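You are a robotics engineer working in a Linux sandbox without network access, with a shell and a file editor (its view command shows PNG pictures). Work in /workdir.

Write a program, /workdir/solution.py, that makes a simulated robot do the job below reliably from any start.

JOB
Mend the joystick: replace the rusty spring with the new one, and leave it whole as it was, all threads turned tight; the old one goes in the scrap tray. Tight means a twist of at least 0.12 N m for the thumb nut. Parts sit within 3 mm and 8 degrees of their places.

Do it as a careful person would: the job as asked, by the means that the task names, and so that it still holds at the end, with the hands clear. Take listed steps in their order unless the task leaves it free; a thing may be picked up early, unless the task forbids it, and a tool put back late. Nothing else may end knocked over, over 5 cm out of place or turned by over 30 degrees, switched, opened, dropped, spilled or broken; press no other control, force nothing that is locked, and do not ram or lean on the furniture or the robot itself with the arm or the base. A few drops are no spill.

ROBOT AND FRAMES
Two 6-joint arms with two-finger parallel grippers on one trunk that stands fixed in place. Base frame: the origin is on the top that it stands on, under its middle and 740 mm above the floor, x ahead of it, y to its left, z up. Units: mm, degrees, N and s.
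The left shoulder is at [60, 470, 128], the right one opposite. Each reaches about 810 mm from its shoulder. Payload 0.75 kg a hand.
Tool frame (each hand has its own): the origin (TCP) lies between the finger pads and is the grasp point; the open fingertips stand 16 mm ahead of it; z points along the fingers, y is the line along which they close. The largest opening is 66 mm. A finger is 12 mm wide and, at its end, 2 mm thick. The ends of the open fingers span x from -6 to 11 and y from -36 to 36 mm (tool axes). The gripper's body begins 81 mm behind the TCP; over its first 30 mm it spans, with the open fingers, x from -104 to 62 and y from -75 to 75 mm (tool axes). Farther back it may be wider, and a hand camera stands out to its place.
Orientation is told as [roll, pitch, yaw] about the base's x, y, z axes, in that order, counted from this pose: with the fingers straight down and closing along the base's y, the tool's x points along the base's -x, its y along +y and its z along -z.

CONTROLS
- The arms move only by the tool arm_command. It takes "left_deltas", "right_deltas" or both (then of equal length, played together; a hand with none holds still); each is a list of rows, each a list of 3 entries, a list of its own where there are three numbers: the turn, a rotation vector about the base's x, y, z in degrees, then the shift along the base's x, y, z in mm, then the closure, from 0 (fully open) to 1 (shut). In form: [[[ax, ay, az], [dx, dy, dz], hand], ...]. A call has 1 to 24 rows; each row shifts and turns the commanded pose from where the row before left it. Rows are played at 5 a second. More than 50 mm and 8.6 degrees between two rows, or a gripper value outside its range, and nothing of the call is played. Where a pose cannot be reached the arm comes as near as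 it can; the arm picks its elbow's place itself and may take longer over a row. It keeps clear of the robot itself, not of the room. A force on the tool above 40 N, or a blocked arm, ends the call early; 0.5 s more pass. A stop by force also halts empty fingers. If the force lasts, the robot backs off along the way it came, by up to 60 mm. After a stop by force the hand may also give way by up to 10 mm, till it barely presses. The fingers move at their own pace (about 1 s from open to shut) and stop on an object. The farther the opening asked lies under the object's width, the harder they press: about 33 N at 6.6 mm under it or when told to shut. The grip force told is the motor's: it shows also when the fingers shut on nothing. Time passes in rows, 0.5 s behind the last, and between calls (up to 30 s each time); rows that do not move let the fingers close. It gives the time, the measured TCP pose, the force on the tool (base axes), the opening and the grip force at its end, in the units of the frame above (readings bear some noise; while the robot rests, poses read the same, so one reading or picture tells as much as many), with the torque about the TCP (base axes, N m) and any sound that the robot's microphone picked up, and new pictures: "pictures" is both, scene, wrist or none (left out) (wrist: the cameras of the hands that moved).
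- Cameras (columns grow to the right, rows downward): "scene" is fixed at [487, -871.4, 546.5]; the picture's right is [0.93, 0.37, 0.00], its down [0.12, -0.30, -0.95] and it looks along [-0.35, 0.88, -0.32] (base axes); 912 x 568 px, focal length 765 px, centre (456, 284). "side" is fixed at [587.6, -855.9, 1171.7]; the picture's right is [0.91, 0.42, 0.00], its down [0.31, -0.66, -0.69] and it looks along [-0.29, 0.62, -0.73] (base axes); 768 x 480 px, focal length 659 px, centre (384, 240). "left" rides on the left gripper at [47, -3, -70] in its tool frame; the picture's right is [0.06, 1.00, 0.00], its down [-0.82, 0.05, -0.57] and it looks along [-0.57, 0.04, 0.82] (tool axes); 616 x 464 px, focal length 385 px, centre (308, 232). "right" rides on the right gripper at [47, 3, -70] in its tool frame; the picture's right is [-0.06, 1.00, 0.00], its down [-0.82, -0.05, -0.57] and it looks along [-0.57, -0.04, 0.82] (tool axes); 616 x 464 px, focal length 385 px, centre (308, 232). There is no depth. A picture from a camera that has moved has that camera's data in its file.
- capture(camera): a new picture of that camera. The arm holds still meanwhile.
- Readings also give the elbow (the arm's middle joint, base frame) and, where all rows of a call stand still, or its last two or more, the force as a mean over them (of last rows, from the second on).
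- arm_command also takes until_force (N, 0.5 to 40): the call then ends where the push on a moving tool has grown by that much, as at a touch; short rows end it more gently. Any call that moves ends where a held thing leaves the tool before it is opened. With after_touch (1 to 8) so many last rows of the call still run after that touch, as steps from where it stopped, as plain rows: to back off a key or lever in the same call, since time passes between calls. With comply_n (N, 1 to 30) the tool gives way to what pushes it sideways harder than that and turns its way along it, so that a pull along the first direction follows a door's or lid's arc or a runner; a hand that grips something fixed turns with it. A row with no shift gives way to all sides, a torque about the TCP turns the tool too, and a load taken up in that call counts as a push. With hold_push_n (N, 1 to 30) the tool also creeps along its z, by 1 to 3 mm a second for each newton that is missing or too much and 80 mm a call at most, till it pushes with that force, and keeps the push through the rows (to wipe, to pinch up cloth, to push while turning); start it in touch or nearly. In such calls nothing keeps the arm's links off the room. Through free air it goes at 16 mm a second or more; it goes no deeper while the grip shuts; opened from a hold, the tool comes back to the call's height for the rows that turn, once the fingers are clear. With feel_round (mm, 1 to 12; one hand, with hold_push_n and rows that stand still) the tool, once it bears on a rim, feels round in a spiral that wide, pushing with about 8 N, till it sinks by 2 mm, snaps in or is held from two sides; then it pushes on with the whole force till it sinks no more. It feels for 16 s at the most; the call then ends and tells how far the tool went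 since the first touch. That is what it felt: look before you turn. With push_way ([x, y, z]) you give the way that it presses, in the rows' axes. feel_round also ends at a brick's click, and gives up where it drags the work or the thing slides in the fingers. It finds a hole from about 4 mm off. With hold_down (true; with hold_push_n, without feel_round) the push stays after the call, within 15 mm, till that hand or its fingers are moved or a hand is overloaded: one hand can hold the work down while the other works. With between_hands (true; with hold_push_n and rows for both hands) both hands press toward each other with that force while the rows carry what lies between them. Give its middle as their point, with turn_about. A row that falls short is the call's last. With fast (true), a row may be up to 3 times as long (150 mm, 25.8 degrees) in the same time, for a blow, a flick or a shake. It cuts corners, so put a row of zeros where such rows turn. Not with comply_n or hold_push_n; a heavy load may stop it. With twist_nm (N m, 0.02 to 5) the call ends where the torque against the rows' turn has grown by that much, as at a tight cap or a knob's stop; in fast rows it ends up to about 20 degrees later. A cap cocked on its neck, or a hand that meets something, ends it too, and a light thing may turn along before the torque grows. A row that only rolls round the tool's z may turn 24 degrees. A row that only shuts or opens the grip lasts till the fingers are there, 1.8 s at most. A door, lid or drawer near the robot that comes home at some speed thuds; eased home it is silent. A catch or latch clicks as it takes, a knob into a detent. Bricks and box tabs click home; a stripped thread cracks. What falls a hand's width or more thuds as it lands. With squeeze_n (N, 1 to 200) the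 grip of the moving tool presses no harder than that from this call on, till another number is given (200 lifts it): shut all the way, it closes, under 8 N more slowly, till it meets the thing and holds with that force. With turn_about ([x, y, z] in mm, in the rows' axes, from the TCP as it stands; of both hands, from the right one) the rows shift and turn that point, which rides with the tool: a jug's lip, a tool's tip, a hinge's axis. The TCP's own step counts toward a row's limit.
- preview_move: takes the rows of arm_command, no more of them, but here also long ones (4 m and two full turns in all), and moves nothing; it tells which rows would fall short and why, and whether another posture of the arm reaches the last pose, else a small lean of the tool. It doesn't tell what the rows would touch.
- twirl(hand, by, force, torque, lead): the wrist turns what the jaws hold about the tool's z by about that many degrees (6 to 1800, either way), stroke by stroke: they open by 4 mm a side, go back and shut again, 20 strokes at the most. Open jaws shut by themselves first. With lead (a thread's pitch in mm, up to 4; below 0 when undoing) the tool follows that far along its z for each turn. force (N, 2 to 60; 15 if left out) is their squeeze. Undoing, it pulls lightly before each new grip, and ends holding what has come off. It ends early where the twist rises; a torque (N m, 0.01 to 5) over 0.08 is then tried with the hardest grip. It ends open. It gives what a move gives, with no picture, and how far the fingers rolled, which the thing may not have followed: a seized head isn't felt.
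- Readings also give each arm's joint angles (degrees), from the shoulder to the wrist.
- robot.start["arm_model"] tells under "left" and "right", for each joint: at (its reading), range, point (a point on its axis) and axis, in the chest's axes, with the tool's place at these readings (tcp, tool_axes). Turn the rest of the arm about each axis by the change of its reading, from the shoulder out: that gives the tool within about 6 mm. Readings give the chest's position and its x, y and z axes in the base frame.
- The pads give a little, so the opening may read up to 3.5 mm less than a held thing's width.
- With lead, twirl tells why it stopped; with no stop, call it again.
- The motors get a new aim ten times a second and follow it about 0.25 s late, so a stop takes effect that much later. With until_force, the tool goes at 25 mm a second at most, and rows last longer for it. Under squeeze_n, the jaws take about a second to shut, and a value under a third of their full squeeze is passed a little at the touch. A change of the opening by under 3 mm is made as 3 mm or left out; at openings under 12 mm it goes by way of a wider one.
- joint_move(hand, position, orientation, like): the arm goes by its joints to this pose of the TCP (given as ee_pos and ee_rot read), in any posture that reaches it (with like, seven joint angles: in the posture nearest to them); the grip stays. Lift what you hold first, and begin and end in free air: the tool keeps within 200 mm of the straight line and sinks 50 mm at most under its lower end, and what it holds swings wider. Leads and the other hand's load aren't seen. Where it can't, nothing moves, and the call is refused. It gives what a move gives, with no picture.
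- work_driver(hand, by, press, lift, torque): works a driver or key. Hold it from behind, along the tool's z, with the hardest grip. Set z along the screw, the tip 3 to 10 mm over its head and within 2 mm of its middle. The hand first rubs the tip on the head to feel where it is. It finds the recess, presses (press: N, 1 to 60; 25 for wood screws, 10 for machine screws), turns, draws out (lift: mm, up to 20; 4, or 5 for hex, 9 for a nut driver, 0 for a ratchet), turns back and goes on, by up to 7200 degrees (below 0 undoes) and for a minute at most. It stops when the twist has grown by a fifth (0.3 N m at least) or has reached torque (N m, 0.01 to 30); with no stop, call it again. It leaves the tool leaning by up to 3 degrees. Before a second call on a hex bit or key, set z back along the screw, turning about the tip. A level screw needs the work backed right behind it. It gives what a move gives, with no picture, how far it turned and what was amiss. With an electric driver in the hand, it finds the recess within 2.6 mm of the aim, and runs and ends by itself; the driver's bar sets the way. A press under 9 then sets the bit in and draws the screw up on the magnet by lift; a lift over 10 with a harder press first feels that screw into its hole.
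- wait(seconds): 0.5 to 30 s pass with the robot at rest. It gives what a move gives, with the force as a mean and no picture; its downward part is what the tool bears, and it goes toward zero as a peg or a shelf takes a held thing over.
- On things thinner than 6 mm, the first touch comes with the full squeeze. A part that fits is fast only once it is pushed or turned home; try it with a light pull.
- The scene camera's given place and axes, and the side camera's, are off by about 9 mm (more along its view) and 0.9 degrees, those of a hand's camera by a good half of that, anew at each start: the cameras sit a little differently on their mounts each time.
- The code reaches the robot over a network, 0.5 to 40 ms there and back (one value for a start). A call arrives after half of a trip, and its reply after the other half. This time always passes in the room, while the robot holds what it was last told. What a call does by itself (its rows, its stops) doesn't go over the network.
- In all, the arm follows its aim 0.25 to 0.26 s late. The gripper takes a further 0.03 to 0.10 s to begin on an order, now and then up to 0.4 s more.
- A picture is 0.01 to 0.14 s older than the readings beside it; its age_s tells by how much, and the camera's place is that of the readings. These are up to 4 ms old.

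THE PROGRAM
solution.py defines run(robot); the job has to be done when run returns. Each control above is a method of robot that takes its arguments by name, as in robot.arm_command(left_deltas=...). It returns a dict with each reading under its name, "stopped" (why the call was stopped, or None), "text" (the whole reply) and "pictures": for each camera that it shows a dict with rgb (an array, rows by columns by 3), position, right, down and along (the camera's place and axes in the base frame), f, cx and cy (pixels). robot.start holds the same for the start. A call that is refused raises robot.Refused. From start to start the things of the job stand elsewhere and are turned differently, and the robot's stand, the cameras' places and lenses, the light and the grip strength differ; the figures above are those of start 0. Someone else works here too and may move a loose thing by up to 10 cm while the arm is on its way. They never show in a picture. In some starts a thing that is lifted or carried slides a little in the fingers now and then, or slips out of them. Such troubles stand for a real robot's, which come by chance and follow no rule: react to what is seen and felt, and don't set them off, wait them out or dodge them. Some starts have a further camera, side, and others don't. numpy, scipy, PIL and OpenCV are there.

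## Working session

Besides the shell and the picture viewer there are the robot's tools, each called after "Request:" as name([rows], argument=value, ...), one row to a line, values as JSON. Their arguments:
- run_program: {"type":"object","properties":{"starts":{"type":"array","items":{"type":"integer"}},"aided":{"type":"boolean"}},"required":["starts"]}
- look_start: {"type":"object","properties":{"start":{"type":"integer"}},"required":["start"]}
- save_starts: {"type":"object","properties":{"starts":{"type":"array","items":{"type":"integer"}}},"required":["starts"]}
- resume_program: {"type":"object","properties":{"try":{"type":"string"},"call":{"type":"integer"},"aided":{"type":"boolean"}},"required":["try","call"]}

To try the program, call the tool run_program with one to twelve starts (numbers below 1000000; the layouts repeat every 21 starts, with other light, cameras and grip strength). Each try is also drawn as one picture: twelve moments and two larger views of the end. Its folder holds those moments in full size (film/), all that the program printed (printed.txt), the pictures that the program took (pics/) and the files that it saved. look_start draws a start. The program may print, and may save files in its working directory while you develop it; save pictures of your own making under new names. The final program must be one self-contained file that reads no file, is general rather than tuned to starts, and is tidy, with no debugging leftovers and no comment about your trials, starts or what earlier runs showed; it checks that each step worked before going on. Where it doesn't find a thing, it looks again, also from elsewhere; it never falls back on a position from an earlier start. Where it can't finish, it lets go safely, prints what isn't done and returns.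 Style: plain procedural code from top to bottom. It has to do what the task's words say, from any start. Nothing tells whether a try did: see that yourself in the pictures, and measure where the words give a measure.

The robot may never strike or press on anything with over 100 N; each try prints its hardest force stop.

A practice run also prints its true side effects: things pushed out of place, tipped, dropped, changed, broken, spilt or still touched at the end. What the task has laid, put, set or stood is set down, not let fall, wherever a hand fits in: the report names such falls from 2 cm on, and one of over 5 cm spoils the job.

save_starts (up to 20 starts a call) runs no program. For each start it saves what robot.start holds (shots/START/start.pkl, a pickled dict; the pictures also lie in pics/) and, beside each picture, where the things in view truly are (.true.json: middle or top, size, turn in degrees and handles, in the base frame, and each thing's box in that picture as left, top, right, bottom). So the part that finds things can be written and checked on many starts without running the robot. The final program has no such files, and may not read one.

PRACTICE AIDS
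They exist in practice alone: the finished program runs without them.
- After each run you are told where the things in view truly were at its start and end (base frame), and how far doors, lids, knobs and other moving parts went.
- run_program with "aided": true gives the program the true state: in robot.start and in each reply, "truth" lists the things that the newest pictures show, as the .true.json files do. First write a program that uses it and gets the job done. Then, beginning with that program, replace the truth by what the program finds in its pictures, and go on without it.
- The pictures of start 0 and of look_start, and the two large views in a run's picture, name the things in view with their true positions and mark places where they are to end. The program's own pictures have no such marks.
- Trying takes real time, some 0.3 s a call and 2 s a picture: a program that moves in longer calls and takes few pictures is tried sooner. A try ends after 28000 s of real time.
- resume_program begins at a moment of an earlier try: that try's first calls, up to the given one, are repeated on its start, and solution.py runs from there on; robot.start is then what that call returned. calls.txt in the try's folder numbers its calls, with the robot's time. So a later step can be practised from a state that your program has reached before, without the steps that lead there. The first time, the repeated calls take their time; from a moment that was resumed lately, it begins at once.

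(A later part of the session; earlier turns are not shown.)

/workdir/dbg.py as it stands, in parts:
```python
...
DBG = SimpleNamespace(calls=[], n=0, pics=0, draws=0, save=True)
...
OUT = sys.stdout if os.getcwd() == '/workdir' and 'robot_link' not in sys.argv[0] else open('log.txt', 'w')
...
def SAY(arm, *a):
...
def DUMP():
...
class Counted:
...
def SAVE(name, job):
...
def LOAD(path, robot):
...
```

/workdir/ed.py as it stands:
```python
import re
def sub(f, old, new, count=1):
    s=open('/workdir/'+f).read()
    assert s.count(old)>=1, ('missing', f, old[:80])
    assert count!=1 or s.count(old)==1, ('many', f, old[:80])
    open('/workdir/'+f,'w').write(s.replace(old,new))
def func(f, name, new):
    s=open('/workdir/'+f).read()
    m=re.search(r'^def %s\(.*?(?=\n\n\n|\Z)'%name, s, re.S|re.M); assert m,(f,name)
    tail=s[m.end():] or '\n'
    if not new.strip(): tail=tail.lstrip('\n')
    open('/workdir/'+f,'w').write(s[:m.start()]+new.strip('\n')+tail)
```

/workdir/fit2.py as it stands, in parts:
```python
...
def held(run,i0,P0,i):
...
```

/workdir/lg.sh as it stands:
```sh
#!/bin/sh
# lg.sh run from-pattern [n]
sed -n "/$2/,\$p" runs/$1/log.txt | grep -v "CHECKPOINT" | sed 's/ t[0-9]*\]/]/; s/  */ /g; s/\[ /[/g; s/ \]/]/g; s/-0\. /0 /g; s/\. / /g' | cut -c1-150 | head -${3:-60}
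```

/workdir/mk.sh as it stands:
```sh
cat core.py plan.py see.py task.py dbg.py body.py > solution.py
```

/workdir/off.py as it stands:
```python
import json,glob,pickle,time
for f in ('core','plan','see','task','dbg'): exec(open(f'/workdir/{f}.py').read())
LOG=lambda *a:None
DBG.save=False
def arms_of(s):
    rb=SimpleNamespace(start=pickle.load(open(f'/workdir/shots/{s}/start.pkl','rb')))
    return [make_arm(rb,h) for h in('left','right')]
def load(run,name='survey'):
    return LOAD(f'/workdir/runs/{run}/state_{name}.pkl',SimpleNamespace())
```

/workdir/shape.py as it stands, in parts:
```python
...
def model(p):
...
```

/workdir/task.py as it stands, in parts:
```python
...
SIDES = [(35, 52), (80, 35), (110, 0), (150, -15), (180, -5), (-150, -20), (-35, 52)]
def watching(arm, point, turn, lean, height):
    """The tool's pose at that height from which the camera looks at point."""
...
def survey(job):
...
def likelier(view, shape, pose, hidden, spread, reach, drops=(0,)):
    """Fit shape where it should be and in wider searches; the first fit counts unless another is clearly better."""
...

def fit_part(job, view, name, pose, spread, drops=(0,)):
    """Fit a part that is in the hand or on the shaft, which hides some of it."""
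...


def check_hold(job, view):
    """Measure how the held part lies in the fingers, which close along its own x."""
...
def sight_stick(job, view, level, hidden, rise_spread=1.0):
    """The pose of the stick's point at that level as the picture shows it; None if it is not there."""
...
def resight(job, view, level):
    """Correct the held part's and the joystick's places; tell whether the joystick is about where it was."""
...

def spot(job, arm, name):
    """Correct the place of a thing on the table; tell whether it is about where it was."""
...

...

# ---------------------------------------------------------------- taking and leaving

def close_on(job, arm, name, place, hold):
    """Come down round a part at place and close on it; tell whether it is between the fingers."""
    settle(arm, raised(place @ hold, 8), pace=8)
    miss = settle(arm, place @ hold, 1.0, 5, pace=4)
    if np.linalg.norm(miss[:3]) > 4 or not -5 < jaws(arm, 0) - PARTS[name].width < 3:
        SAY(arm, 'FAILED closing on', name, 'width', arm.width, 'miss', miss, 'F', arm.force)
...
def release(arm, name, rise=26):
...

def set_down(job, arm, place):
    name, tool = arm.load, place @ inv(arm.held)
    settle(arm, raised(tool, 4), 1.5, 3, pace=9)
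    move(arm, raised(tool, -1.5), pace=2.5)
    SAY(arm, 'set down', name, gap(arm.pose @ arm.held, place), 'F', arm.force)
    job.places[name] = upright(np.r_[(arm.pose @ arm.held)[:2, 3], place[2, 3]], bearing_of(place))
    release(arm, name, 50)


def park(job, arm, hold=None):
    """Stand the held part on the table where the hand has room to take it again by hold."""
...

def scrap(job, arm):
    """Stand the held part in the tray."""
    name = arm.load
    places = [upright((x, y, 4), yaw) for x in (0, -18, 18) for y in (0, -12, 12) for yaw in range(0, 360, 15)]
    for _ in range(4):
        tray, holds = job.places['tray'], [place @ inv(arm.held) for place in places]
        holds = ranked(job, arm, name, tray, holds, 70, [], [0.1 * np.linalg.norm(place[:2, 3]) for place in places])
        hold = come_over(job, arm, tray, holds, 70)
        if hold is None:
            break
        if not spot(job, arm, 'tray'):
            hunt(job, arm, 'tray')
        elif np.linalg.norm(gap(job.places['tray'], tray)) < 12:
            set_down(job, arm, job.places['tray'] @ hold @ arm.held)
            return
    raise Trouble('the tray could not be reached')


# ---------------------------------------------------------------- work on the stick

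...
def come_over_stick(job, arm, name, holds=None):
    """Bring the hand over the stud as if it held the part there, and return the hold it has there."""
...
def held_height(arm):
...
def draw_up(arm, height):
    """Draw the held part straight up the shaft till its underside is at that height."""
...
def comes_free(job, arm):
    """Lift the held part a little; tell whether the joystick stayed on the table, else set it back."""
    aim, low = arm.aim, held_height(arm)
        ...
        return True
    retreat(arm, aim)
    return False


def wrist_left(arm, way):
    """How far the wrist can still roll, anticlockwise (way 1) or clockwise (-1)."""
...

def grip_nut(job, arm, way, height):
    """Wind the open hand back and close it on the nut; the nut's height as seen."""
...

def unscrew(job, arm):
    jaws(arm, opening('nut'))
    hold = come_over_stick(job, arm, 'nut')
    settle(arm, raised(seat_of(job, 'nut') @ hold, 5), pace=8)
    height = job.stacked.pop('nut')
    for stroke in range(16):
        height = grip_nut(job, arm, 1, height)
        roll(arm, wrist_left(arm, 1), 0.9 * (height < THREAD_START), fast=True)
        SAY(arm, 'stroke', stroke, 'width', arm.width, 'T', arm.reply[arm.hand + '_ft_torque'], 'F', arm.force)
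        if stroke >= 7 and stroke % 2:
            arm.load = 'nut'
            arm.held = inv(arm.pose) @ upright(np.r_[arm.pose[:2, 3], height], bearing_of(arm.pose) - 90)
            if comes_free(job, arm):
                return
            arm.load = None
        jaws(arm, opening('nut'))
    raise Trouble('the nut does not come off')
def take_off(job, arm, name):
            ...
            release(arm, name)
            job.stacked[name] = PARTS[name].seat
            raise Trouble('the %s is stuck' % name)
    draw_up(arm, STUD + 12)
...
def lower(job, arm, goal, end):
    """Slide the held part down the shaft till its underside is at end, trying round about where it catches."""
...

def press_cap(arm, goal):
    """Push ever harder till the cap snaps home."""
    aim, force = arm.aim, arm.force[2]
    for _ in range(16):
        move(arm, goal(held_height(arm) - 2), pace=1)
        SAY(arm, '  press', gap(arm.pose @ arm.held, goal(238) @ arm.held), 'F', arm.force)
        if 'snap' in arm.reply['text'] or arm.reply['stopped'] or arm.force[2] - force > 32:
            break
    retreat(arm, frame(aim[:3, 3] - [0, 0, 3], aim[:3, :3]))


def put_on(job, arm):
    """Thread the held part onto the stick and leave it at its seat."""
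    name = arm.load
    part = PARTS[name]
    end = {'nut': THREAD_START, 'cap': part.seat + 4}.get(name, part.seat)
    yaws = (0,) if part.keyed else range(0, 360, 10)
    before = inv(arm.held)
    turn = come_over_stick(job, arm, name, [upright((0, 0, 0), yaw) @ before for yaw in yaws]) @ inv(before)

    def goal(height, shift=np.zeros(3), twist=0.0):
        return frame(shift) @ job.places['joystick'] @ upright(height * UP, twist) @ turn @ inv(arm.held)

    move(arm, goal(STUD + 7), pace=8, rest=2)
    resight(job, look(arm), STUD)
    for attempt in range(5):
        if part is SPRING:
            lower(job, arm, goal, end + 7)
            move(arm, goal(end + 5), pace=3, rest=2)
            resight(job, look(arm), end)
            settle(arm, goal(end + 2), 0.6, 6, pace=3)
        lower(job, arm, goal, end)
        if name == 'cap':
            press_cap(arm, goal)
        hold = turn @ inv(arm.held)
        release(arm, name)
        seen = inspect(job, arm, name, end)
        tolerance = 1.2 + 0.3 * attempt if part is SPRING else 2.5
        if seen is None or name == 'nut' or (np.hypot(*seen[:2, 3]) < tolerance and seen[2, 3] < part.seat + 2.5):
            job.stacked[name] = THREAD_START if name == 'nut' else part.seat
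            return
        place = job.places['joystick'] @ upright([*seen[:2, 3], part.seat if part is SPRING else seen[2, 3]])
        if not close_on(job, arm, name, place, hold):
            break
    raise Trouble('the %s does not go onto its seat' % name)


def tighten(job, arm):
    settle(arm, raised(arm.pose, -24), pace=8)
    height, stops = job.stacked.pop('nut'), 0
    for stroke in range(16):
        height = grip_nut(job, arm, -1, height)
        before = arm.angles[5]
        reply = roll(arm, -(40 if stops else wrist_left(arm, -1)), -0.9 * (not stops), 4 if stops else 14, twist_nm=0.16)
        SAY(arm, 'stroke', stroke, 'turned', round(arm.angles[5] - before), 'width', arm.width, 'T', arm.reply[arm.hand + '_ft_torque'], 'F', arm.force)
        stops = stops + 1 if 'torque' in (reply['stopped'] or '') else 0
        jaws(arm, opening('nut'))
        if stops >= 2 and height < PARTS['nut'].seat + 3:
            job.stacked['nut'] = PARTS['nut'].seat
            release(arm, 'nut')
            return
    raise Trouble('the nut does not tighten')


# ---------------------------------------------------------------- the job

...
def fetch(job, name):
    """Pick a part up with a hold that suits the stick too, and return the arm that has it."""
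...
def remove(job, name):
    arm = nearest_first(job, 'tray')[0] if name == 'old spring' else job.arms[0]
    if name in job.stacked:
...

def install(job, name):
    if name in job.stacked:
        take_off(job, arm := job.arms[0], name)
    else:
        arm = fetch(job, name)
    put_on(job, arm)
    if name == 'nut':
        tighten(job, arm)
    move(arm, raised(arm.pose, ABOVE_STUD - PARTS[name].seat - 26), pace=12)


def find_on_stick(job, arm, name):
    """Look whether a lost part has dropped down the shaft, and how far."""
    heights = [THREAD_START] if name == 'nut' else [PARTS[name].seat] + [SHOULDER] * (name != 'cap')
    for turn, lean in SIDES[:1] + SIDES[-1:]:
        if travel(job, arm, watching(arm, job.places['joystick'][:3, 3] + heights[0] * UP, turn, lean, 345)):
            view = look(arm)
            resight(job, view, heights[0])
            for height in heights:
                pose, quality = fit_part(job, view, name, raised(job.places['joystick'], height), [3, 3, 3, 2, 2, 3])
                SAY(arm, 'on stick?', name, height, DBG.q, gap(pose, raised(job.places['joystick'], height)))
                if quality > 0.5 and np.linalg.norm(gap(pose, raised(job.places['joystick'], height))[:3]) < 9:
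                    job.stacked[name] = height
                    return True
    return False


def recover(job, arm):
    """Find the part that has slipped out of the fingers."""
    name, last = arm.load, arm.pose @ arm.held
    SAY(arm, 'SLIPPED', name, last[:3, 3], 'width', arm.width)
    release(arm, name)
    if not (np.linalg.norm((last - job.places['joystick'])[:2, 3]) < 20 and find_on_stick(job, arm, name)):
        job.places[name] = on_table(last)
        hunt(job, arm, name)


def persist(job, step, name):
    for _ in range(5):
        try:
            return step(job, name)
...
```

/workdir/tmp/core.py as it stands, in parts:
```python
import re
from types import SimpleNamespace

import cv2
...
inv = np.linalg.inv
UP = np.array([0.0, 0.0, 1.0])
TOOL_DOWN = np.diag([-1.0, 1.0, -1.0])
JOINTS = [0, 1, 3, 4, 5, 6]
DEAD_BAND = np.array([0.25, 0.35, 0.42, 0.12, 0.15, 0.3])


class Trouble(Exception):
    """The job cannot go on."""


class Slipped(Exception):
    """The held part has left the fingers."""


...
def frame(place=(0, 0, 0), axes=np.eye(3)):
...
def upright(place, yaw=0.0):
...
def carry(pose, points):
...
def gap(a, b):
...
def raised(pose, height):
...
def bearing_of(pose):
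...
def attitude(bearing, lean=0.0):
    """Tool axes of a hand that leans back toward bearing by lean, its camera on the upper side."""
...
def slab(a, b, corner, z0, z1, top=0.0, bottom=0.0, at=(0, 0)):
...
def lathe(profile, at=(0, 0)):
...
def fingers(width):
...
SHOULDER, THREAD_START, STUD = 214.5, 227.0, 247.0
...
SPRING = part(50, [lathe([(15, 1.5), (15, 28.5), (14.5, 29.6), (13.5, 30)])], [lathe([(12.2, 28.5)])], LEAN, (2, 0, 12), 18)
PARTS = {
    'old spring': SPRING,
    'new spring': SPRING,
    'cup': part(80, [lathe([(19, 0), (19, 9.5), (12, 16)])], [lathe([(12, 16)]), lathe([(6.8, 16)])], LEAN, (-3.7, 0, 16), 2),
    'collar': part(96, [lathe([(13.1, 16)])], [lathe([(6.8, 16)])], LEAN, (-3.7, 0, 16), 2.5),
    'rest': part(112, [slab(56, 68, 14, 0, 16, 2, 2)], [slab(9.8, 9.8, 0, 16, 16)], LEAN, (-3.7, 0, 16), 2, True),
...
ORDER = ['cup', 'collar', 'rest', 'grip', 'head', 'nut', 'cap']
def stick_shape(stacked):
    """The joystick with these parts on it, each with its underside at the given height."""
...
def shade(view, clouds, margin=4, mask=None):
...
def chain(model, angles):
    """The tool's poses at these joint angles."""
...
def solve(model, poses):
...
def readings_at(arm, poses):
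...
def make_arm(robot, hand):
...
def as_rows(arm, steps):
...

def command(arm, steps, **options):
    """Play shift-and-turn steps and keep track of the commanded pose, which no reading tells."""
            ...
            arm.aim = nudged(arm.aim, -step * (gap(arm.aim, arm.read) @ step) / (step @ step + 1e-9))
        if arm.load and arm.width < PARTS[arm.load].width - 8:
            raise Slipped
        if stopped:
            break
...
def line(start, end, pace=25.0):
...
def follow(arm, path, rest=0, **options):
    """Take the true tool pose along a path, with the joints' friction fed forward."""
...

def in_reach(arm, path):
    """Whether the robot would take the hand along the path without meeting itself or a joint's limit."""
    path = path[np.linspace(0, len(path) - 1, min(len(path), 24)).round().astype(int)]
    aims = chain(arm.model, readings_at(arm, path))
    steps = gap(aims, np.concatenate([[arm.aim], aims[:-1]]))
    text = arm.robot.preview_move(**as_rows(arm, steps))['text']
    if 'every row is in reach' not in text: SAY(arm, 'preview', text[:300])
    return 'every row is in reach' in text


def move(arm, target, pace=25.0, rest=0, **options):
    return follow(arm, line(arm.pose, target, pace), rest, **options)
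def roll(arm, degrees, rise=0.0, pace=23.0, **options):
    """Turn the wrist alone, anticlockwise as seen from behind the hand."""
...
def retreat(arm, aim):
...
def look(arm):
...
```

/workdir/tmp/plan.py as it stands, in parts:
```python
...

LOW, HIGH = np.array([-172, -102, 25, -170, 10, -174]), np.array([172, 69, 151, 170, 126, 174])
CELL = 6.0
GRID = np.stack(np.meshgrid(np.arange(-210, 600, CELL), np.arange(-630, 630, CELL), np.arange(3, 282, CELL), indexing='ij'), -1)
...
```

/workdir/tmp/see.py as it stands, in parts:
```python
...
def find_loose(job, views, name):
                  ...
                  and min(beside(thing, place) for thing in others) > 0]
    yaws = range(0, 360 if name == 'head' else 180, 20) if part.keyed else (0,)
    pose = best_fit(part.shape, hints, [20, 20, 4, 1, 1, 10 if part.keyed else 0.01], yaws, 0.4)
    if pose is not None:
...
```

```bash
cd /workdir && python3 - <<'E'
from ed import *
# ---- core
sub('core.py','''class Trouble(Exception):
    """The job cannot go on."""


class Slipped(Exception):
    """The held part has left the fingers."""
''','''class Trouble(Exception):
    """A step has gone wrong."""
''')
sub('core.py','''        if arm.load and arm.width < PARTS[arm.load].width - 8:
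            raise Slipped
''','''        if has_slipped(arm):
            raise Trouble('the %s slipped out of the fingers' % arm.load)
''')
sub('core.py','''def command(arm, steps, **options):''','''def has_slipped(arm):
    return arm.load is not None and arm.width < PARTS[arm.load].width - 8


def command(arm, steps, **options):''')
# ---- plan
func('plan.py','travel','''
def way_to(job, arm, target):
    """A clear way to target, direct or else by the arm's own half of the table; None if there is none."""
    balls = loaded_balls(arm)
    if room(job, arm, target, balls) > 0:
        for stops in ([arm.pose, target], [arm.pose, overlook(arm, 300, 420), target]):
            legs = [route(job, arm, start, end, balls) for start, end in zip(stops, stops[1:])]
            if all(leg is not None for leg in legs):
                return np.concatenate(legs)
    return None


def travel(job, arm, target, drop=0):
    """Go to target by a clear way, if there is one and the hand can come down from there by drop."""
    path = way_to(job, arm, target)
    if path is None:
        SAY(arm, 'no route to', target[:3, 3], round(bearing_of(target)), 'room', room(job, arm, np.array([arm.pose, target]), loaded_balls(arm)))
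        return False
    for other in job.arms:
        if other is not arm:
            go_home(job, other)
    if not in_reach(arm, np.concatenate([path, line(target, raised(target, -drop), 40)])):
        return False
    arm.away = True
    for piece in np.array_split(path, len(path) // 12 + 1):
        miss = follow(arm, piece)
        if np.linalg.norm(miss[:3]) > 25 or np.linalg.norm(miss[3:]) > 10:
            raise Trouble('the %s arm was held up on its way' % arm.hand)
    move(arm, target, rest=2)
    return True
''')
# ---- see
sub('see.py','''    yaws = range(0, 360 if name == 'head' else 180, 20) if part.keyed else (0,)
''','''    yaws = bearing_of(job.places.get(name, np.eye(4))) + np.arange(-80, 81, 20) if part.keyed else (0,)
''')
# ---- task
func('task.py','fit_part','''
def on_shaft(job, pose):
    return np.linalg.norm((pose - job.places['joystick'])[:2, 3]) < 12


def fit_part(job, view, name, pose, spread, drops=(0,)):
    """Fit a part that is in the hand, where the rubber grip squashes, or on the shaft, which hides some of it."""
    part, top = PARTS[name], pose[2, 3] + PARTS[name].top - 4
    shaft = [slab(9, 9, 0, top, SHOULDER)] * bool(top < SHOULDER) + [lathe([(3, top), (3, STUD)])] * bool(top < STUD)
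    shaft = [carry(inv(eye(view)) @ job.places['joystick'], cloud) for cloud in shaft if on_shaft(job, pose)]
    squash = min((view.width + 1.1) / part.width, 1) if view.load == 'grip' else 1
    return likelier(view, [cloud * [squash, 1, 1] for cloud in part.shape], pose, shade(view, shaft, 5, finger_shade(view)),
                    spread, 24, drops)
''')
func('task.py','inspect','''
def inspect(job, arm, name):
    """Measure the topmost part on the stick; its pose in the joystick's frame, or None if it is not made out."""
    view, part = look(arm), PARTS[name]
    spread = [3, 3, 1 if part is SPRING else 5, 0.5, 0.5, 3 if part.keyed else 0.01]
    pose, quality = fit_part(job, view, name, seat_of(job, name), spread)
    height = job.stacked.pop(name)
    stick = sight_stick(job, view, height, shade(view, [carry(inv(eye(view)) @ pose, part.hull)], 5, finger_shade(view)))
    job.stacked[name] = height
    if stick is None or quality < 0.35:
        SAY(arm, 'inspect', name, 'FAILED q %.2f' % quality)
        return None
    job.places['joystick'] = on_table(stick)
    SAY(arm, 'inspect', name, 'q %.2f' % quality, gap(frame(height * UP) @ inv(stick) @ pose, frame(part.seat * UP)))
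    return frame(height * UP) @ inv(stick) @ pose
''')
func('task.py','spot','''
def spot(job, view, name):
    """Correct the place of a thing on the table; tell whether it is about where it was."""
    part, place = PARTS[name], job.places[name]
    if view.load:
        check_hold(job, view)
    pose, quality = likelier(view, part.shape, place, hand_shade(view), [15, 15, 2, 0.5, 0.5, 5 if part.keyed else 0.01], 40)
    SAY(view.arm, 'spot', name, DBG.q, gap(pose, place))
    if quality > 0.4:
        job.places[name] = raised(on_table(pose), place[2, 3])
    return quality > 0.4


def views_around(job, arm, point):
    """Pictures of a point from one side after another."""
    return (look(arm) for turn, lean in SIDES if travel(job, arm, watching(arm, point, turn, lean, 345)))
''')
func('task.py','hunt','''
def find_moved_stick(job, view):
    pose, quality = match(view, stick_shape(job.stacked), job.places['joystick'], hand_shade(view), [30, 30, 3, 1, 1, 10], 130,
                          range(-45, 46, 15))
    SAY(view.arm, 'moved stick q %.2f' % quality, gap(pose, job.places['joystick']))
    if quality > 0.55:
        job.places['joystick'] = on_table(pose)
    return quality > 0.55


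def hunt(job, arm, name):
    """Look from several sides for a thing that is not where it was."""
    last = job.places[name]
    for view in views_around(job, arm, last[:3, 3] + PARTS[name].top * UP):
        if find_moved_stick(job, view) if name == 'joystick' else find_loose(job, [view], name) or spot(job, view, name):
            SAY(arm, 'hunted', name, gap(job.places[name], last))
            return
    raise Trouble('the %s is not to be found' % name)


def find_on_stick(job, arm, name):
    """Look from the side whether a part is on the shaft, and how far down it has gone."""
    job.stacked.pop(name, None)
    heights = [THREAD_START] if name == 'nut' else [PARTS[name].seat] + [SHOULDER] * (name != 'cap')
    for view in islice(views_around(job, arm, job.places['joystick'][:3, 3] + heights[0] * UP), 3):
        resight(job, view, heights[0])
        for height in heights:
            place = raised(job.places['joystick'], height)
            pose, quality = fit_part(job, view, name, place, [3, 3, 3, 2, 2, 3])
            SAY(arm, 'on stick?', name, height, DBG.q, gap(pose, place))
            if quality > 0.5 and np.linalg.norm(gap(pose, place)[:3]) < 9:
                job.stacked[name] = height
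                return True
    return False
''')
s=open('task.py').read()
i=s.rindex('def find_on_stick'); s=s[:i].rstrip('\n')+'\n'
s=s.replace('spot(job, arm, ','spot(job, look(arm), ')
open('task.py','w').write(s)
sub('core.py','import re\n','import re\nfrom itertools import islice\n')
sub('task.py','not -5 < jaws(arm, 0)','not -6 < jaws(arm, 0)')
func('task.py','scrap','''
def scrap(job, arm):
    """Stand the held part in the tray."""
    name = arm.load
    places = [upright((x, y, 4), yaw) for x in (0, -18, 18) for y in (0, -12, 12) for yaw in range(0, 360, 15)]
    for _ in range(4):
        tray, holds = job.places['tray'], [place @ inv(arm.held) for place in places]
        holds = ranked(job, arm, name, tray, holds, 70, [], [0.3 * np.linalg.norm(place[:2, 3]) for place in places])
        hold = come_over(job, arm, tray, holds, 70)
        if hold is None:
            break
        if not spot(job, look(arm), 'tray'):
            hunt(job, arm, 'tray')
        elif np.linalg.norm(gap(job.places['tray'], tray)) < 12:
            set_down(job, arm, job.places['tray'] @ hold @ arm.held)
            break
    if not in_tray(job, name):
        raise Trouble('the %s could not be put in the tray' % name)
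''')
sub('task.py','''def scrap(job, arm):''','''def in_tray(job, name):
    return name in job.places and beside(block_around(job.places['tray'], 'tray'), job.places[name][:3, 3]) < 0


def scrap(job, arm):''')
sub('task.py','''    release(arm, name, 50)
''','''    release(arm, name, 50)
    if not spot(job, look(arm), name):
        hunt(job, arm, name)
''')
sub('task.py','''    set_down(job, arm, place)
    if not spot(job, look(arm), name):
        hunt(job, arm, name)
''','''    set_down(job, arm, place)
''')
func('task.py','grip_nut','''
def grip_nut(job, arm, way):
    """Wind the open hand back and close it on the nut."""
    roll(arm, -way * wrist_left(arm, -way), fast=True)
    command(arm, [np.zeros(6)])
    for _ in range(3):
        seen = inspect(job, arm, 'nut')
        if seen is not None:
            job.stacked['nut'] = height = float(np.clip(seen[2, 3], PARTS['nut'].seat, THREAD_START))
            tool = frame(job.places['joystick'][:3, 3] + (244.5 - 0.6 * (THREAD_START - height)) * UP, attitude(bearing_of(arm.pose)))
            miss = settle(arm, tool, 0.9, 8, pace=4)
            width = jaws(arm, 0)
            SAY(arm, 'nut grip', 'miss', miss, 'width', width, 'z', round(arm.pose[2, 3], 1))
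            if abs(width - PARTS['nut'].width) < 3.5:
                return
            jaws(arm, opening('nut'))
        move(arm, raised(arm.pose, 10), rest=2)
    raise Trouble('the nut could not be gripped')
''')
func('task.py','unscrew','''
def unscrew(job, arm):
    jaws(arm, opening('nut'))
    hold = come_over_stick(job, arm, 'nut')
    settle(arm, raised(seat_of(job, 'nut') @ hold, 5), pace=8)
    for stroke in range(16):
        grip_nut(job, arm, 1)
        roll(arm, wrist_left(arm, 1), 0.9 * (job.stacked['nut'] < THREAD_START), fast=True)
        SAY(arm, 'stroke', stroke, 'width', arm.width, 'T', arm.reply[arm.hand + '_ft_torque'], 'F', arm.force)
        if stroke >= 7 and stroke % 2:
            take(job, arm, 'nut', frame([*arm.pose[:2, 3], job.stacked['nut']]))
            if comes_free(job, arm):
                return
        jaws(arm, opening('nut'))
    raise Trouble('the nut does not come off')
''')
func('task.py','close_on','''
def take(job, arm, name, place):
    """Count the part at place as held from now on."""
    if not PARTS[name].keyed:
        place = upright(place[:3, 3], bearing_of(arm.pose) - 90)
    arm.load, arm.held = name, inv(arm.pose) @ place
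    arm.held[1, 3] = 0
    job.places.pop(name, None)
    job.stacked.pop(name, None)


def close_on(job, arm, name, place, hold):
    """Come down round a part at place and close on it; tell whether it is between the fingers."""
    settle(arm, raised(place @ hold, 8), pace=8)
    miss = settle(arm, place @ hold, 1.0, 5, pace=4)
    if np.linalg.norm(miss[:3]) > 4 or not -6 < jaws(arm, 0) - PARTS[name].width < 3:
        SAY(arm, 'FAILED closing on', name, 'width', arm.width, 'miss', miss, 'F', arm.force)
        release(arm, name)
        return False
    SAY(arm, 'closed on', name, 'width', arm.width, 'miss', miss, 'F', arm.force)
    take(job, arm, name, place)
    return True
''')
sub('task.py','''    retreat(arm, aim)
    return False
''','''    retreat(arm, aim)
    job.stacked[arm.load], arm.load = low, None
    return False
''')
sub('task.py','"""Lift the held part a little; tell whether the joystick stayed on the table, else set it back."""','"""Lift the held part a little; tell whether it left the joystick behind, else set it back."""')
sub('task.py','''            job.stacked[name] = PARTS[name].seat
            raise Trouble('the %s is stuck' % name)''','''            raise Trouble('the %s is stuck' % name)''')
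func('task.py','press_cap','''
def press_cap(arm, goal):
    """Push ever harder till the cap snaps home; tell whether that was heard."""
    aim, force = arm.aim, arm.force[2]
    for _ in range(24):
        move(arm, goal(held_height(arm) - 2), pace=1)
        SAY(arm, '  press', gap(arm.pose @ arm.held, goal(238) @ arm.held), 'F', arm.force)
        snapped = 'snap' in arm.reply['text']
        if snapped or arm.reply['stopped'] or arm.force[2] - force > 32:
            retreat(arm, frame(aim[:3, 3] - [0, 0, 3], aim[:3, :3]))
            return snapped
    raise Trouble('the cap does not snap home')
''')
func('task.py','put_on','''
def put_on(job, arm):
    """Thread the held part onto the stick and leave it at its seat."""
    name = arm.load
    part = PARTS[name]
    seat = THREAD_START if name == 'nut' else part.seat
    yaws = (0,) if part.keyed else range(0, 360, 10)
    before = inv(arm.held)
    turn = come_over_stick(job, arm, name, [upright((0, 0, 0), yaw) @ before for yaw in yaws]) @ inv(before)

    def goal(height, shift=np.zeros(3), twist=0.0):
        return frame(shift) @ job.places['joystick'] @ upright(height * UP, twist) @ turn @ inv(arm.held)

    move(arm, goal(STUD + 7), pace=8, rest=2)
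    resight(job, look(arm), STUD)
    for attempt in range(8):
        if part is SPRING:
            lower(job, arm, goal, seat + 7)
            move(arm, goal(seat + 5), pace=3, rest=2)
            resight(job, look(arm), seat)
            settle(arm, goal(seat + 2), 0.6, 6, pace=3)
        lower(job, arm, goal, seat + 4 * (name == 'cap'))
        snapped = name == 'cap' and press_cap(arm, goal)
        hold = turn @ inv(arm.held)
        job.stacked[name] = seat
        release(arm, name)
        if snapped or name == 'nut':
            return
        seen = inspect(job, arm, name)
        if seen is None:
            locate(job, arm, name, seat_of(job, name))
            if job.stacked.get(name) == seat:
                return
            break
        if np.hypot(*seen[:2, 3]) < (1.1 + 0.15 * attempt if part is SPRING else 3) and seen[2, 3] < seat + 5:
            return
        if not close_on(job, arm, name, job.places['joystick'] @ upright([*seen[:2, 3], seat if part is SPRING else seen[2, 3]]), hold):
            break
    raise Trouble('the %s does not go onto its seat' % name)
''')
func('task.py','tighten','''
def tighten(job, arm):
    """Turn the nut down till two strokes in a row end on the twist."""
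    settle(arm, raised(arm.pose, -24), pace=8)
    stops = 0
    for stroke in range(16):
        grip_nut(job, arm, -1)
        before = arm.angles[5]
        reply = roll(arm, -(40 if stops else wrist_left(arm, -1)), -0.9 * (not stops), 4 if stops else 14, twist_nm=0.16)
        SAY(arm, 'stroke', stroke, 'turned', round(arm.angles[5] - before), 'width', arm.width, 'T', arm.reply[arm.hand + '_ft_torque'], 'F', arm.force)
        stops = stops + 1 if 'torque' in (reply['stopped'] or '') else 0
        jaws(arm, opening('nut'))
        if stops >= 2 and job.stacked['nut'] < PARTS['nut'].seat + 3.5:
            job.stacked['nut'] = PARTS['nut'].seat
            release(arm, 'nut')
            return
    raise Trouble('the nut does not tighten')
''')
sub('task.py','''

# ---------------------------------------------------------------- taking and leaving
''','''

def locate(job, arm, name, last):
    """Find a part that was last known to be at that pose, on the stick or on the table."""
    if not (np.linalg.norm((last - job.places['joystick'])[:2, 3]) < 20 and find_on_stick(job, arm, name)):
        job.places[name] = on_table(last)
        hunt(job, arm, name)


# ---------------------------------------------------------------- taking and leaving
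''')
func('task.py','install','''
def install(job, name):
    if name in job.stacked:
        take_off(job, arm := job.arms[0], name)
    else:
        arm = fetch(job, name)
    put_on(job, arm)
    if name == 'nut':
        tighten(job, arm)
    move(arm, raised(arm.pose, max(ABOVE_STUD + 5 - arm.pose[2, 3], 0)), pace=12)


def free_hand(job, arm):
    """Stand what a hand still holds on the table, or find it again if it has slipped out."""
    name, last = arm.load, arm.pose @ arm.held
    if has_slipped(arm):
        SAY(arm, 'SLIPPED', name, last[:3, 3], 'width', arm.width)
        release(arm, name)
        locate(job, arm, name, last)
    else:
        if on_shaft(job, last):
            draw_up(arm, ABOVE_STUD)
        park(job, arm)


def persist(job, step, name):
    """Do a step; where it goes wrong, free the hands and begin it afresh."""
    for tries_left in reversed(range(4)):
        try:
            for arm in job.arms:
                if arm.load:
                    free_hand(job, arm)
            return step(job, name)
        except Trouble as trouble:
            SAY(job.arms[0], 'TROUBLE', trouble)
            if not tries_left:
                raise


def let_go(job, arm):
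    """Leave what a hand still holds on the table, or else on what lies below it, and take the hand away."""
    if arm.load and not on_shaft(job, arm.pose @ arm.held):
        with suppress(Trouble, arm.robot.Refused):
            free_hand(job, arm)
    with suppress(Trouble, arm.robot.Refused):
        while arm.load and held_height(arm) > 1 and move(arm, raised(arm.pose, -min(held_height(arm), 10)), pace=3)[2] > -5:
            pass
    with suppress(Trouble, arm.robot.Refused):
        if arm.load:
            release(arm, arm.load)
        go_home(job, arm)


def seen_whole(job):
    """Whether the joystick's outline is that of the whole stick."""
    for view in islice(views_around(job, job.arms[0], job.places['joystick'][:3, 3] + 140 * UP), 3):
        pose, quality = likelier(view, stick_shape(job.stacked), job.places['joystick'], hand_shade(view), [5, 5, 2, 0.5, 0.5, 3], 24)
        SAY(view.arm, 'whole', DBG.q, gap(pose, job.places['joystick']))
        if quality > 0.6:
            return True
    return False
''')
sub('core.py','import re\n','import re\nfrom contextlib import suppress\n')
E
grep -n "Slipped\|def recover\|def persist" *.py | grep -v solution; sed -n '/^def install/,/^def free_hand/p' task.py | head -5; python3 - <<'E'
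exec(open('/workdir/off.py').read())
for n in ['new spring']+ORDER: print(n, (PARTS[n].seat+grasp(n,90)[2,3]).round(1), (ABOVE_STUD+grasp(n,90)[2,3]).round(1))
E
```

```text
task.py:609:def persist(job, step, name):
def install(job, name):
    if name in job.stacked:
        take_off(job, arm := job.arms[0], name)
    else:
        arm = fetch(job, name)
new spring 75.2 300.2
cup 96.1 291.1
collar 112.6 291.6
rest 128.1 291.1
grip 181.0 328.0
head 215.0 302.0
nut 240.5 294.5
cap 257.0 294.0
```

```bash
cd /workdir && sed -i 's/max(ABOVE_STUD + 5 - arm.pose\[2, 3\], 0)/max(ABOVE_STUD + 18 - arm.pose[2, 3], 0)/' task.py && cat > main.py <<'E'


def run(robot):
    job = SimpleNamespace(arms=[make_arm(robot, hand) for hand in ('left', 'right')], places={}, views=[],
                          stacked={name: PARTS[name].seat for name in ['old spring'] + ORDER},
                          clutter=np.zeros(GRID.shape[:3]))
    steps = [(make_room, 'new spring')]
    steps += [(remove, name) for name in ORDER[::-1] + ['old spring']]
    steps += [(install, name) for name in ['new spring'] + ORDER]
    try:
        survey(job)
        while steps:
            persist(job, *steps[0])
            del steps[0]
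        print('The joystick is mended.' if seen_whole(job) else 'All parts are put on, but the stick does not look whole.')
    except (Trouble, robot.Refused) as trouble:
        left = ['%s the %s' % (step.__name__, name) for step, name in steps if step is not make_room]
        print('Stopped: %s. Not done: %s.' % (trouble, ', '.join(left) or 'the last look'))
    for arm in job.arms:
        let_go(job, arm)
E
cat > body.py <<'E'
import traceback
def run(robot):
    robot = Counted(robot)
    steps = [(make_room, 'new spring')] + [(remove, name) for name in ORDER[::-1] + ['old spring']] + [(install, name) for name in ['new spring'] + ORDER]
    if RESUME:
        job = LOAD(RESUME[0], robot); steps = steps[RESUME[1]:RESUME[2]]
    else:
        job = SimpleNamespace(arms=[make_arm(robot, hand) for hand in ('left', 'right')], places={}, views=[],
                              stacked={name: PARTS[name].seat for name in ['old spring'] + ORDER}, clutter=np.zeros(GRID.shape[:3]))
    try:
        if not RESUME:
            try: survey(job)
            finally: SAVE('survey', job)
            job.views = []
            for a in job.arms: a.sightings = []
        for step, name in steps:
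            SAY(job.arms[0], '=====', step.__name__, name)
            SAVE('%s_%s' % (step.__name__, name.replace(' ', '')), job)
            persist(job, step, name)
        print('done', seen_whole(job), robot.n)
    except Exception as e:
        print('FAILED', repr(e), step.__name__ if 'step' in dir() else '', name if 'name' in dir() else '', robot.n); traceback.print_exc(file=OUT); OUT.flush()
        SAVE('failed', job)
        for c in ('scene', 'left', 'right'): robot.capture(camera=c)
    try:
        for arm in job.arms: let_go(job, arm)
    finally:
        DUMP()
        OUT.flush()
        for l in open('log.txt'):
            if re.search('TROUBLE|SLIPPED|hunted|FAILED', l): print(re.sub(' +', ' ', l.strip())[:110])
RESUME = None
E
cp body.py tmp/body_main.py; sh mk.sh; python3 lint.py; grep CHECKPOINT runs/034_start9/log.txt | tr '\n' ' '
```

```text
unused local in PIC {'arm'}
unused top [] dup set()
CHECKPOINT survey call 128 CHECKPOINT make_room_newspring call 128 CHECKPOINT remove_cap call 128 CHECKPOINT remove_nut call 175 CHECKPOINT remove_head call 286 CHECKPOINT remove_grip call 321 CHECKPOINT remove_rest call 359 CHECKPOINT remove_collar call 405 CHECKPOINT remove_cup call 445 CHECKPOINT remove_oldspring call 489 CHECKPOINT install_newspring call 530 CHECKPOINT install_cup call 597 CHECKPOINT install_collar call 650 CHECKPOINT install_rest call 752 CHECKPOINT failed call 767 
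```

```bash
cd /workdir && cat > tmp/inject.py <<'E'
_check_hold, _inspect, _lower = check_hold, inspect, lower
FAULTS = {('hold', 'grip'): 1, ('hold', 'nut'): 1, ('inspect', 'rest'): 1, ('lower', 'head'): 1}
def fault(key):
    FAULTS[key] = FAULTS.get(key, 0) - 1
    return FAULTS[key] == 0
def drop(arm):
    SAY(arm, 'INJECT drop', arm.load, held_height(arm))
    for c in (0.0, 0.0, 1.0, 1.0):
        arm.robot.arm_command(**{arm.hand + '_deltas': [[[0, 0, 0], [0, 0, 0], c]] * 2})
def check_hold(job, view):
    _check_hold(job, view)
    if fault(('hold', view.arm.load)): drop(view.arm)
def inspect(job, arm, name):
    return None if fault(('inspect', name)) else _inspect(job, arm, name)
def lower(job, arm, goal, end):
    if fault(('lower', arm.load)):
        _lower(job, arm, goal, 222); drop(arm)
    _lower(job, arm, goal, end)
E
(cat tmp/body_main.py; cat tmp/inject.py; echo "RESUME=('/workdir/runs/034_start9/state_install_rest.pkl',12,None)") > body.py; sh mk.sh; grep -n "^RESUME" solution.py
```

```text
1675:RESUME = None
1694:RESUME=('/workdir/runs/034_start9/state_install_rest.pkl',12,None)
```

Request:
resume_program(try="034_start9", call=752)

```text
start 9: the program ran to its end; ended at 1126 s after 102 calls; force stops 0; side effects: none; picture: runs/035_start9/film.png
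truly, at the start (base frame, mm): new spring middle [265.0, -185.0, 15.0], turned 167.0 degrees; spring cup middle [150.0, 100.0, 88.0], turned 90.0 degrees; spacer collar middle [150.0, 100.0, 104.0], turned 90.0 degrees; hand rest middle [150.0, 100.0, 120.0], turned 90.0 degrees; rubber grip middle [150.0, 100.0, 158.0], turned 90.0 degrees; stick head middle [152.0, 100.0, 204.0], turned 90.0 degrees; thumb nut middle [150.0, 100.0, 229.0], turned 90.0 degrees; end cap middle [150.0, 100.0, 246.0], turned 90.0 degrees; rusty spring middle [150.0, 100.0, 65.0], turned 90.0 degrees; scrap top [220.0, 400.0, 4.0], turned 90.0 degrees; scrap tray middle [220.0, 400.0, 13.0], turned 90.0 degrees; joystick base middle [150.0, 100.0, 123.0], turned 90.0 degrees
truly, at the end (base frame, mm): new spring middle [150.0, 101.0, 65.0], turned -4.0 degrees; spring cup middle [149.0, 101.0, 88.0], turned 90.0 degrees; hand rest middle [149.0, 101.0, 120.0], turned 90.0 degrees; rubber grip middle [108.0, 257.0, 30.0], turned 27.0 degrees; stick head middle [202.0, 253.0, 16.0], turned 20.0 degrees; thumb nut middle [291.0, 143.0, 8.0], turned 174.0 degrees; end cap middle [292.0, 54.0, 8.0], turned 18.0 degrees; rusty spring middle [208.0, 400.0, 19.0], turned 45.0 degrees; scrap top [220.0, 400.0, 4.0], turned 90.0 degrees; joystick base middle [150.0, 101.0, 123.0], turned 90.0 degrees; scrap tray middle [220.0, 400.0, 13.0], turned 90.0 degrees
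FAILED Trouble('the grip could not be picked up') install grip 848
[l c820 v103 t1113] TROUBLE the grip slipped out of the fingers
[l c820 v103 t1113] SLIPPED grip [117.8 246.5 320.5] width 0.0
[l c828 v103 t1117] TROUBLE the grip is not to be found
[l c838 v103 t1121] TROUBLE the grip could not be picked up
[l c848 v103 t1125] TROUBLE the grip could not be picked up
```

```bash
cd /workdir && ./lg.sh 035_start9 "=====" 70 | grep -v " down " | cut -c1-250; grep preview runs/035_start9/log.txt | head -2; tail -32 runs/035_start9/calls.txt | tr '\n' ';'
```

```text
[l c752 v95] ===== install rest
[l c759 v96] spot rest [0.91, 0.9] [-0.1 0.2 -1.9 -0.6 0.4 -0.]
[l c762 v96] closed on rest width 54.8 miss [-0.2 -0.2 0.4 0.2 -0.4 -0.2] F [0.9 -0.5 3.]
[l c764 v97] hold rest [0.98, 0.98] [0.1 0.2 -1.4 0.1 0.1 0.1]
[l c777 v99] hold rest [0.97, 0.97] [0 0 -0.1 0.1 0 0.2]
[l c777 v99] stick 177 [0.9, 0.89] [-0.1 0 -1.3 0 -0.1 0.]
[l c780 v100] hold rest [0.96, 0.96] [0 0 0.1 -0.1 0.1 0.]
[l c780 v100] stick hidden 0
[l c801 v101] stick 338 [0.81, 0.81] [-0.1 -0.4 -1.8 0 0 -0.]
[l c801 v101] on stick? rest 112 [0.98, 0.98] [-0.2 1 -1.1 0 0 -0.2]
[l c802 v101] ===== install grip
[l c809 v102] spot grip [0.91, 0.91] [-0.2 0.1 -1.9 -0.2 0.5 0.1]
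[l c812 v102] closed on grip width 28.3 miss [-0.7 -0.1 0.4 -0.1 0.1 -0.3] F [0.7 -1.3 4.5]
[l c814 v103] hold grip [0.68, 0.7] [-0.1 -0.7 -1.8 0 0 0.]
[l c814 v103] INJECT drop grip 21.59576403366706
[l c820 v103] TROUBLE the grip slipped out of the fingers
[l c820 v103] SLIPPED grip [117.8 246.5 320.5] width 0.0
[l c824 v103] preview left hand would fall short: row 1, 2 (row 1: joint 5 at its end (1 is at the shoulder); short by 3.0 mm and 1.0 degrees; another
[l c825 v103] preview left hand would fall short: row 1 (row 1: joint 5 at its end (1 is at the shoulder); short by 3.0 mm and 1.0 degrees; another po
[l c826 v103] preview left hand would fall short: row 1 (row 1: joint 5 at its end (1 is at the shoulder); short by 3.0 mm and 1.0 degrees; another po
[l c827 v103] preview left hand would fall short: row 1, 2, 3 (row 1: joint 5 at its end (1 is at the shoulder); short by 3.0 mm and 1.0 degrees; no c
[l c827 v103] no route to [58.3 476.4 345.] -75 room [9.8 -191.6]
[l c827 v103] no route to [225.8 635.9 345.] -105 room [9.8 -52.3]
[l c828 v103] preview left hand would fall short: row 1, 2, 3 (row 1: joint 5 at its end (1 is at the shoulder); short by 3.0 mm and 1.0 degrees; anot
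[l c828 v103] TROUBLE the grip is not to be found
[l c830 v103] preview left hand would fall short: row 1 (row 1: joint 5 at its end (1 is at the shoulder); short by 3.0 mm and 1.0 degrees; another po
[l c831 v103] preview left hand would fall short: row 1 (row 1: joint 5 at its end (1 is at the shoulder); short by 3.0 mm and 1.0 degrees; another po
[l c834 v103] preview left hand would fall short: row 1 (row 1: joint 5 at its end (1 is at the shoulder); short by 3.0 mm and 1.0 degrees; another po
[l c835 v103] preview left hand would fall short: row 1 (row 1: joint 5 at its end (1 is at the shoulder); short by 3.0 mm and 1.0 degrees; another po
[l c836 v103] preview left hand would fall short: row 1 (row 1: joint 5 at its end (1 is at the shoulder); short by 3.0 mm and 1.0 degrees; another po
[l c837 v103] preview left hand would fall short: row 1 (row 1: joint 5 at its end (1 is at the shoulder); short by 3.0 mm and 1.0 degrees; another po
[l c838 v103] TROUBLE the grip could not be picked up
[l c840 v103] preview left hand would fall short: row 1 (row 1: joint 5 at its end (1 is at the shoulder); short by 3.0 mm and 1.0 degrees; another po
[l c841 v103] preview left hand would fall short: row 1 (row 1: joint 5 at its end (1 is at the shoulder); short by 3.0 mm and 1.0 degrees; another po
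[l c844 v103] preview left hand would fall short: row 1 (row 1: joint 5 at its end (1 is at the shoulder); short by 3.0 mm and 1.0 degrees; another po
[l c845 v103] preview left hand would fall short: row 1 (row 1: joint 5 at its end (1 is at the shoulder); short by 3.0 mm and 1.0 degrees; another po
[l c846 v103] preview left hand would fall short: row 1 (row 1: joint 5 at its end (1 is at the shoulder); short by 3.0 mm and 1.0 degrees; another po
[l c847 v103] preview left hand would fall short: row 1 (row 1: joint 5 at its end (1 is at the shoulder); short by 3.0 mm and 1.0 degrees; another po
[l c848 v103] TROUBLE the grip could not be picked up
Traceback (most recent call last):
 File "solution.py", line 1662, in run
 persist(job, step, name)
 ~~~~~~~^^^^^^^^^^^^^^^^^
 File "solution.py", line 1572, in persist
 return step(job, name)
 File "solution.py", line 1545, in install
 arm = fetch(job, name)
 File "solution.py", line 1529, in fetch
 raise Trouble('the %s could not be picked up' % name)
<run_path>.Trouble: the grip could not be picked up
[l c852 v103] preview left hand would fall short: row 1 (row 1: joint 5 at its end (1 is at the shoulder); short by 3.0 mm and 1.0 degrees; another po
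[l c853 v103] preview left hand would fall short: row 1, 2 (row 1: joint 5 at its end (1 is at the shoulder); short by 3.0 mm and 1.0 degrees; another
[l c854 v103] preview left hand would fall short: row 1 (row 1: joint 5 at its end (1 is at the shoulder); short by 3.0 mm and 1.0 degrees; another po
[l c824 v103 t1117] preview left hand would fall short: row 1, 2 (row 1: joint 5 at its end (1 is at the shoulder); short by 3.0 mm and 1.0 degrees; another posture of the arm reaches the last pose)
[l c825 v103 t1117] preview left hand would fall short: row 1 (row 1: joint 5 at its end (1 is at the shoulder); short by 3.0 mm and 1.0 degrees; another posture of the arm reaches the last pose)
823 1117.4 s arm_command;824 1117.4 s preview_move;825 1117.5 s preview_move;826 1117.6 s preview_move;827 1117.6 s preview_move;828 1117.7 s preview_move;829 1118.6 s arm_command;830 1118.7 s preview_move;831 1118.8 s preview_move;832 1119.7 s arm_command;833 1120.7 s arm_command;834 1120.7 s preview_move;835 1120.8 s preview_move;836 1120.9 s preview_move;837 1121.0 s preview_move;838 1121.9 s arm_command;839 1122.8 s arm_command;840 1122.9 s preview_move;841 1123.0 s preview_move;842 1123.9 s arm_command;843 1124.9 s arm_command;844 1124.9 s preview_move;845 1125.0 s preview_move;846 1125.1 s preview_move;847 1125.2 s preview_move;848 1126.1 s arm_command;849 1126.1 s capture;850 1126.2 s capture;851 1126.2 s capture;852 1126.3 s preview_move;853 1126.3 s preview_move;854 1126.4 s preview_move;
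```

```bash
cd /workdir && python3 - <<'E'
from ed import *
func('core.py','in_reach','''
def in_reach(arm, path):
    """Whether the robot would take the hand along the path, once it is under way, without meeting itself."""
    path = path[np.argmax(np.linalg.norm(gap(path, arm.pose)[:, :3], axis=1) > 30):]
    path = path[np.linspace(0, len(path) - 1, min(len(path), 24)).round().astype(int)]
    aims = chain(arm.model, np.clip(readings_at(arm, path), LOW + 2, HIGH - 2))
    steps = gap(aims, np.concatenate([[arm.aim], aims[:-1]]))
    text = arm.robot.preview_move(**as_rows(arm, steps))['text']
    if 'every row is in reach' not in text: SAY(arm, 'preview', text[:300])
    return 'every row is in reach' in text
''')
L="LOW, HIGH = np.array([-172, -102, 25, -170, 10, -174]), np.array([172, 69, 151, 170, 126, 174])\n"
sub('plan.py',L,'')
sub('core.py','JOINTS = [0, 1, 3, 4, 5, 6]\n','JOINTS = [0, 1, 3, 4, 5, 6]\n'+L)
E
python3 - <<'E'
exec(open('/workdir/off.py').read())
job=load('035_start9','failed'); a=job.arms[0]; print(a.angles, a.model['range'], solve(a.model,a.aim))
E
sh mk.sh
```

```text
[ 74.3 -14.   70.1   1.8 125.6  25.2] [[-175.0, 175.0], [-104.0, 70.0], [0.0, 0.0], [2.0, 178.0], [-175.0, 175.0], [-105.0, 126.0], [-175.0, 175.0]] [ 74.1 -14.2  70.3   2.  124.2  24.9]
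```

Request:
resume_program(try="034_start9", call=752)

```text
start 9: the program ran to its end; ended at 1211 s after 142 calls; force stops 0; side effects: none; picture: runs/036_start9/film.png
truly, at the start (base frame, mm): new spring middle [265.0, -185.0, 15.0], turned 167.0 degrees; spring cup middle [150.0, 100.0, 88.0], turned 90.0 degrees; spacer collar middle [150.0, 100.0, 104.0], turned 90.0 degrees; hand rest middle [150.0, 100.0, 120.0], turned 90.0 degrees; rubber grip middle [150.0, 100.0, 158.0], turned 90.0 degrees; stick head middle [152.0, 100.0, 204.0], turned 90.0 degrees; thumb nut middle [150.0, 100.0, 229.0], turned 90.0 degrees; end cap middle [150.0, 100.0, 246.0], turned 90.0 degrees; rusty spring middle [150.0, 100.0, 65.0], turned 90.0 degrees; scrap top [220.0, 400.0, 4.0], turned 90.0 degrees; scrap tray middle [220.0, 400.0, 13.0], turned 90.0 degrees; joystick base middle [150.0, 100.0, 123.0], turned 90.0 degrees
truly, at the end (base frame, mm): new spring middle [150.0, 101.0, 65.0], turned -4.0 degrees; spring cup middle [149.0, 101.0, 88.0], turned 90.0 degrees; spacer collar middle [149.0, 101.0, 104.0], turned -70.0 degrees; hand rest middle [149.0, 101.0, 120.0], turned 90.0 degrees; rubber grip middle [79.0, 290.0, 20.0], turned 41.0 degrees; stick head middle [202.0, 253.0, 16.0], turned 20.0 degrees; thumb nut middle [291.0, 143.0, 8.0], turned 174.0 degrees; end cap middle [292.0, 54.0, 8.0], turned 18.0 degrees; rusty spring middle [208.0, 400.0, 19.0], turned 45.0 degrees; scrap top [220.0, 400.0, 4.0], turned 90.0 degrees; scrap tray middle [220.0, 400.0, 13.0], turned 90.0 degrees
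FAILED Trouble('the grip could not be picked up') install grip 886
[l c825 v103 t1118] TROUBLE the grip slipped out of the fingers
[l c825 v103 t1118] SLIPPED grip [115.9 247.2 320.1] width 0.0
[l c853 v107 t1158] hunted grip [-39.6 50. -0. 0. 0. 1. ]
[l c874 v110 t1190] hunted grip [-235.1 -238.5 0. 0. 0. -27. ]
[l c878 v110 t1194] TROUBLE the grip could not be picked up
[l c882 v110 t1197] TROUBLE the grip could not be picked up
[l c886 v110 t1201] TROUBLE the grip could not be picked up
```

```bash
cd /workdir; ./lg.sh 036_start9 "INJECT" 60 | grep -v "^ \|Trace" | cut -c1-170; python3 ov.py 036_start9 104 107 108 109 110
```

```text
[l c819 v103] INJECT drop grip 21.178010837153842
[l c825 v103] TROUBLE the grip slipped out of the fingers
[l c825 v103] SLIPPED grip [115.9 247.2 320.1] width 0.0
[l c835 v104] hint v104 [83.3 292.5 0.] q 0.34 merit 0.37 [82.8 302.3 0.] 41
[l c835 v104] hint v104 [-357.1 88.2 0.] q 0.17 merit -0.16 [-384.6 93.1 1.3] 0
[l c835 v104] spot grip [0.0, 0.34] [-33 55.1 0.1 0 0 1.]
[l c839 v105] hint v105 [82.4 290.2 0.] q 0.36 merit 0.39 [86.4 276.8 0.1] 126
[l c839 v105] spot grip [0.11, 0.33] [-28.9 34.8 0.1 0 0 0.9]
[l c844 v106] hint v106 [78 289.4 0.] q 0.35 merit 0.35 [78.7 304.3 -0.4] 122
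[l c844 v106] spot grip [0.09, 0.27] [60 4.2 0.8 0 0.1 0.5]
[l c853 v107] hint v107 [77.4 294.9 0.] q 0.55 merit 0.47 [76.3 297.2 -0.7] 41
[l c853 v107] hint v107 [272.6 78.7 0.] q 0.53 merit 0.17 [185.4 75.3 -2.8] 1
[l c853 v107] hunted grip [-39.6 50 0 0 0 1.]
[l c864 v108] spot grip [0.11, 0.25] [-0.8 -7.2 1.1 0.1 0 0.1]
[l c864 v108] no route to [119.9 373.9 345.] 60 room [24.9 -197.4]
[l c869 v109] hint v109 [82.1 290.7 0.] q 0.35 merit 0.38 [85.1 278.4 0.2] 125
[l c869 v109] hint v109 [-106.5 560.2 0.] q 0.37 merit 0.26 [-138.2 561.6 0.9] 17
[l c869 v109] spot grip [0.33, 0.33] [0.7 0.9 0 -0.1 0 0.1]
[l c874 v110] hint v110 [77.9 290.5 0.] q 0.47 merit 0.44 [79.4 290.5 1.3] -35
[l c874 v110] hint v110 [-157.2 84.1 0.] q 0.50 merit 0.45 [-158.7 58.7 0.6] 14
[l c874 v110] hunted grip [-235.1 -238.5 0 0 0 -27.]
[l c878 v110] TROUBLE the grip could not be picked up
[l c882 v110] TROUBLE the grip could not be picked up
[l c886 v110] TROUBLE the grip could not be picked up
<run_path>.Trouble: the grip could not be picked up
```

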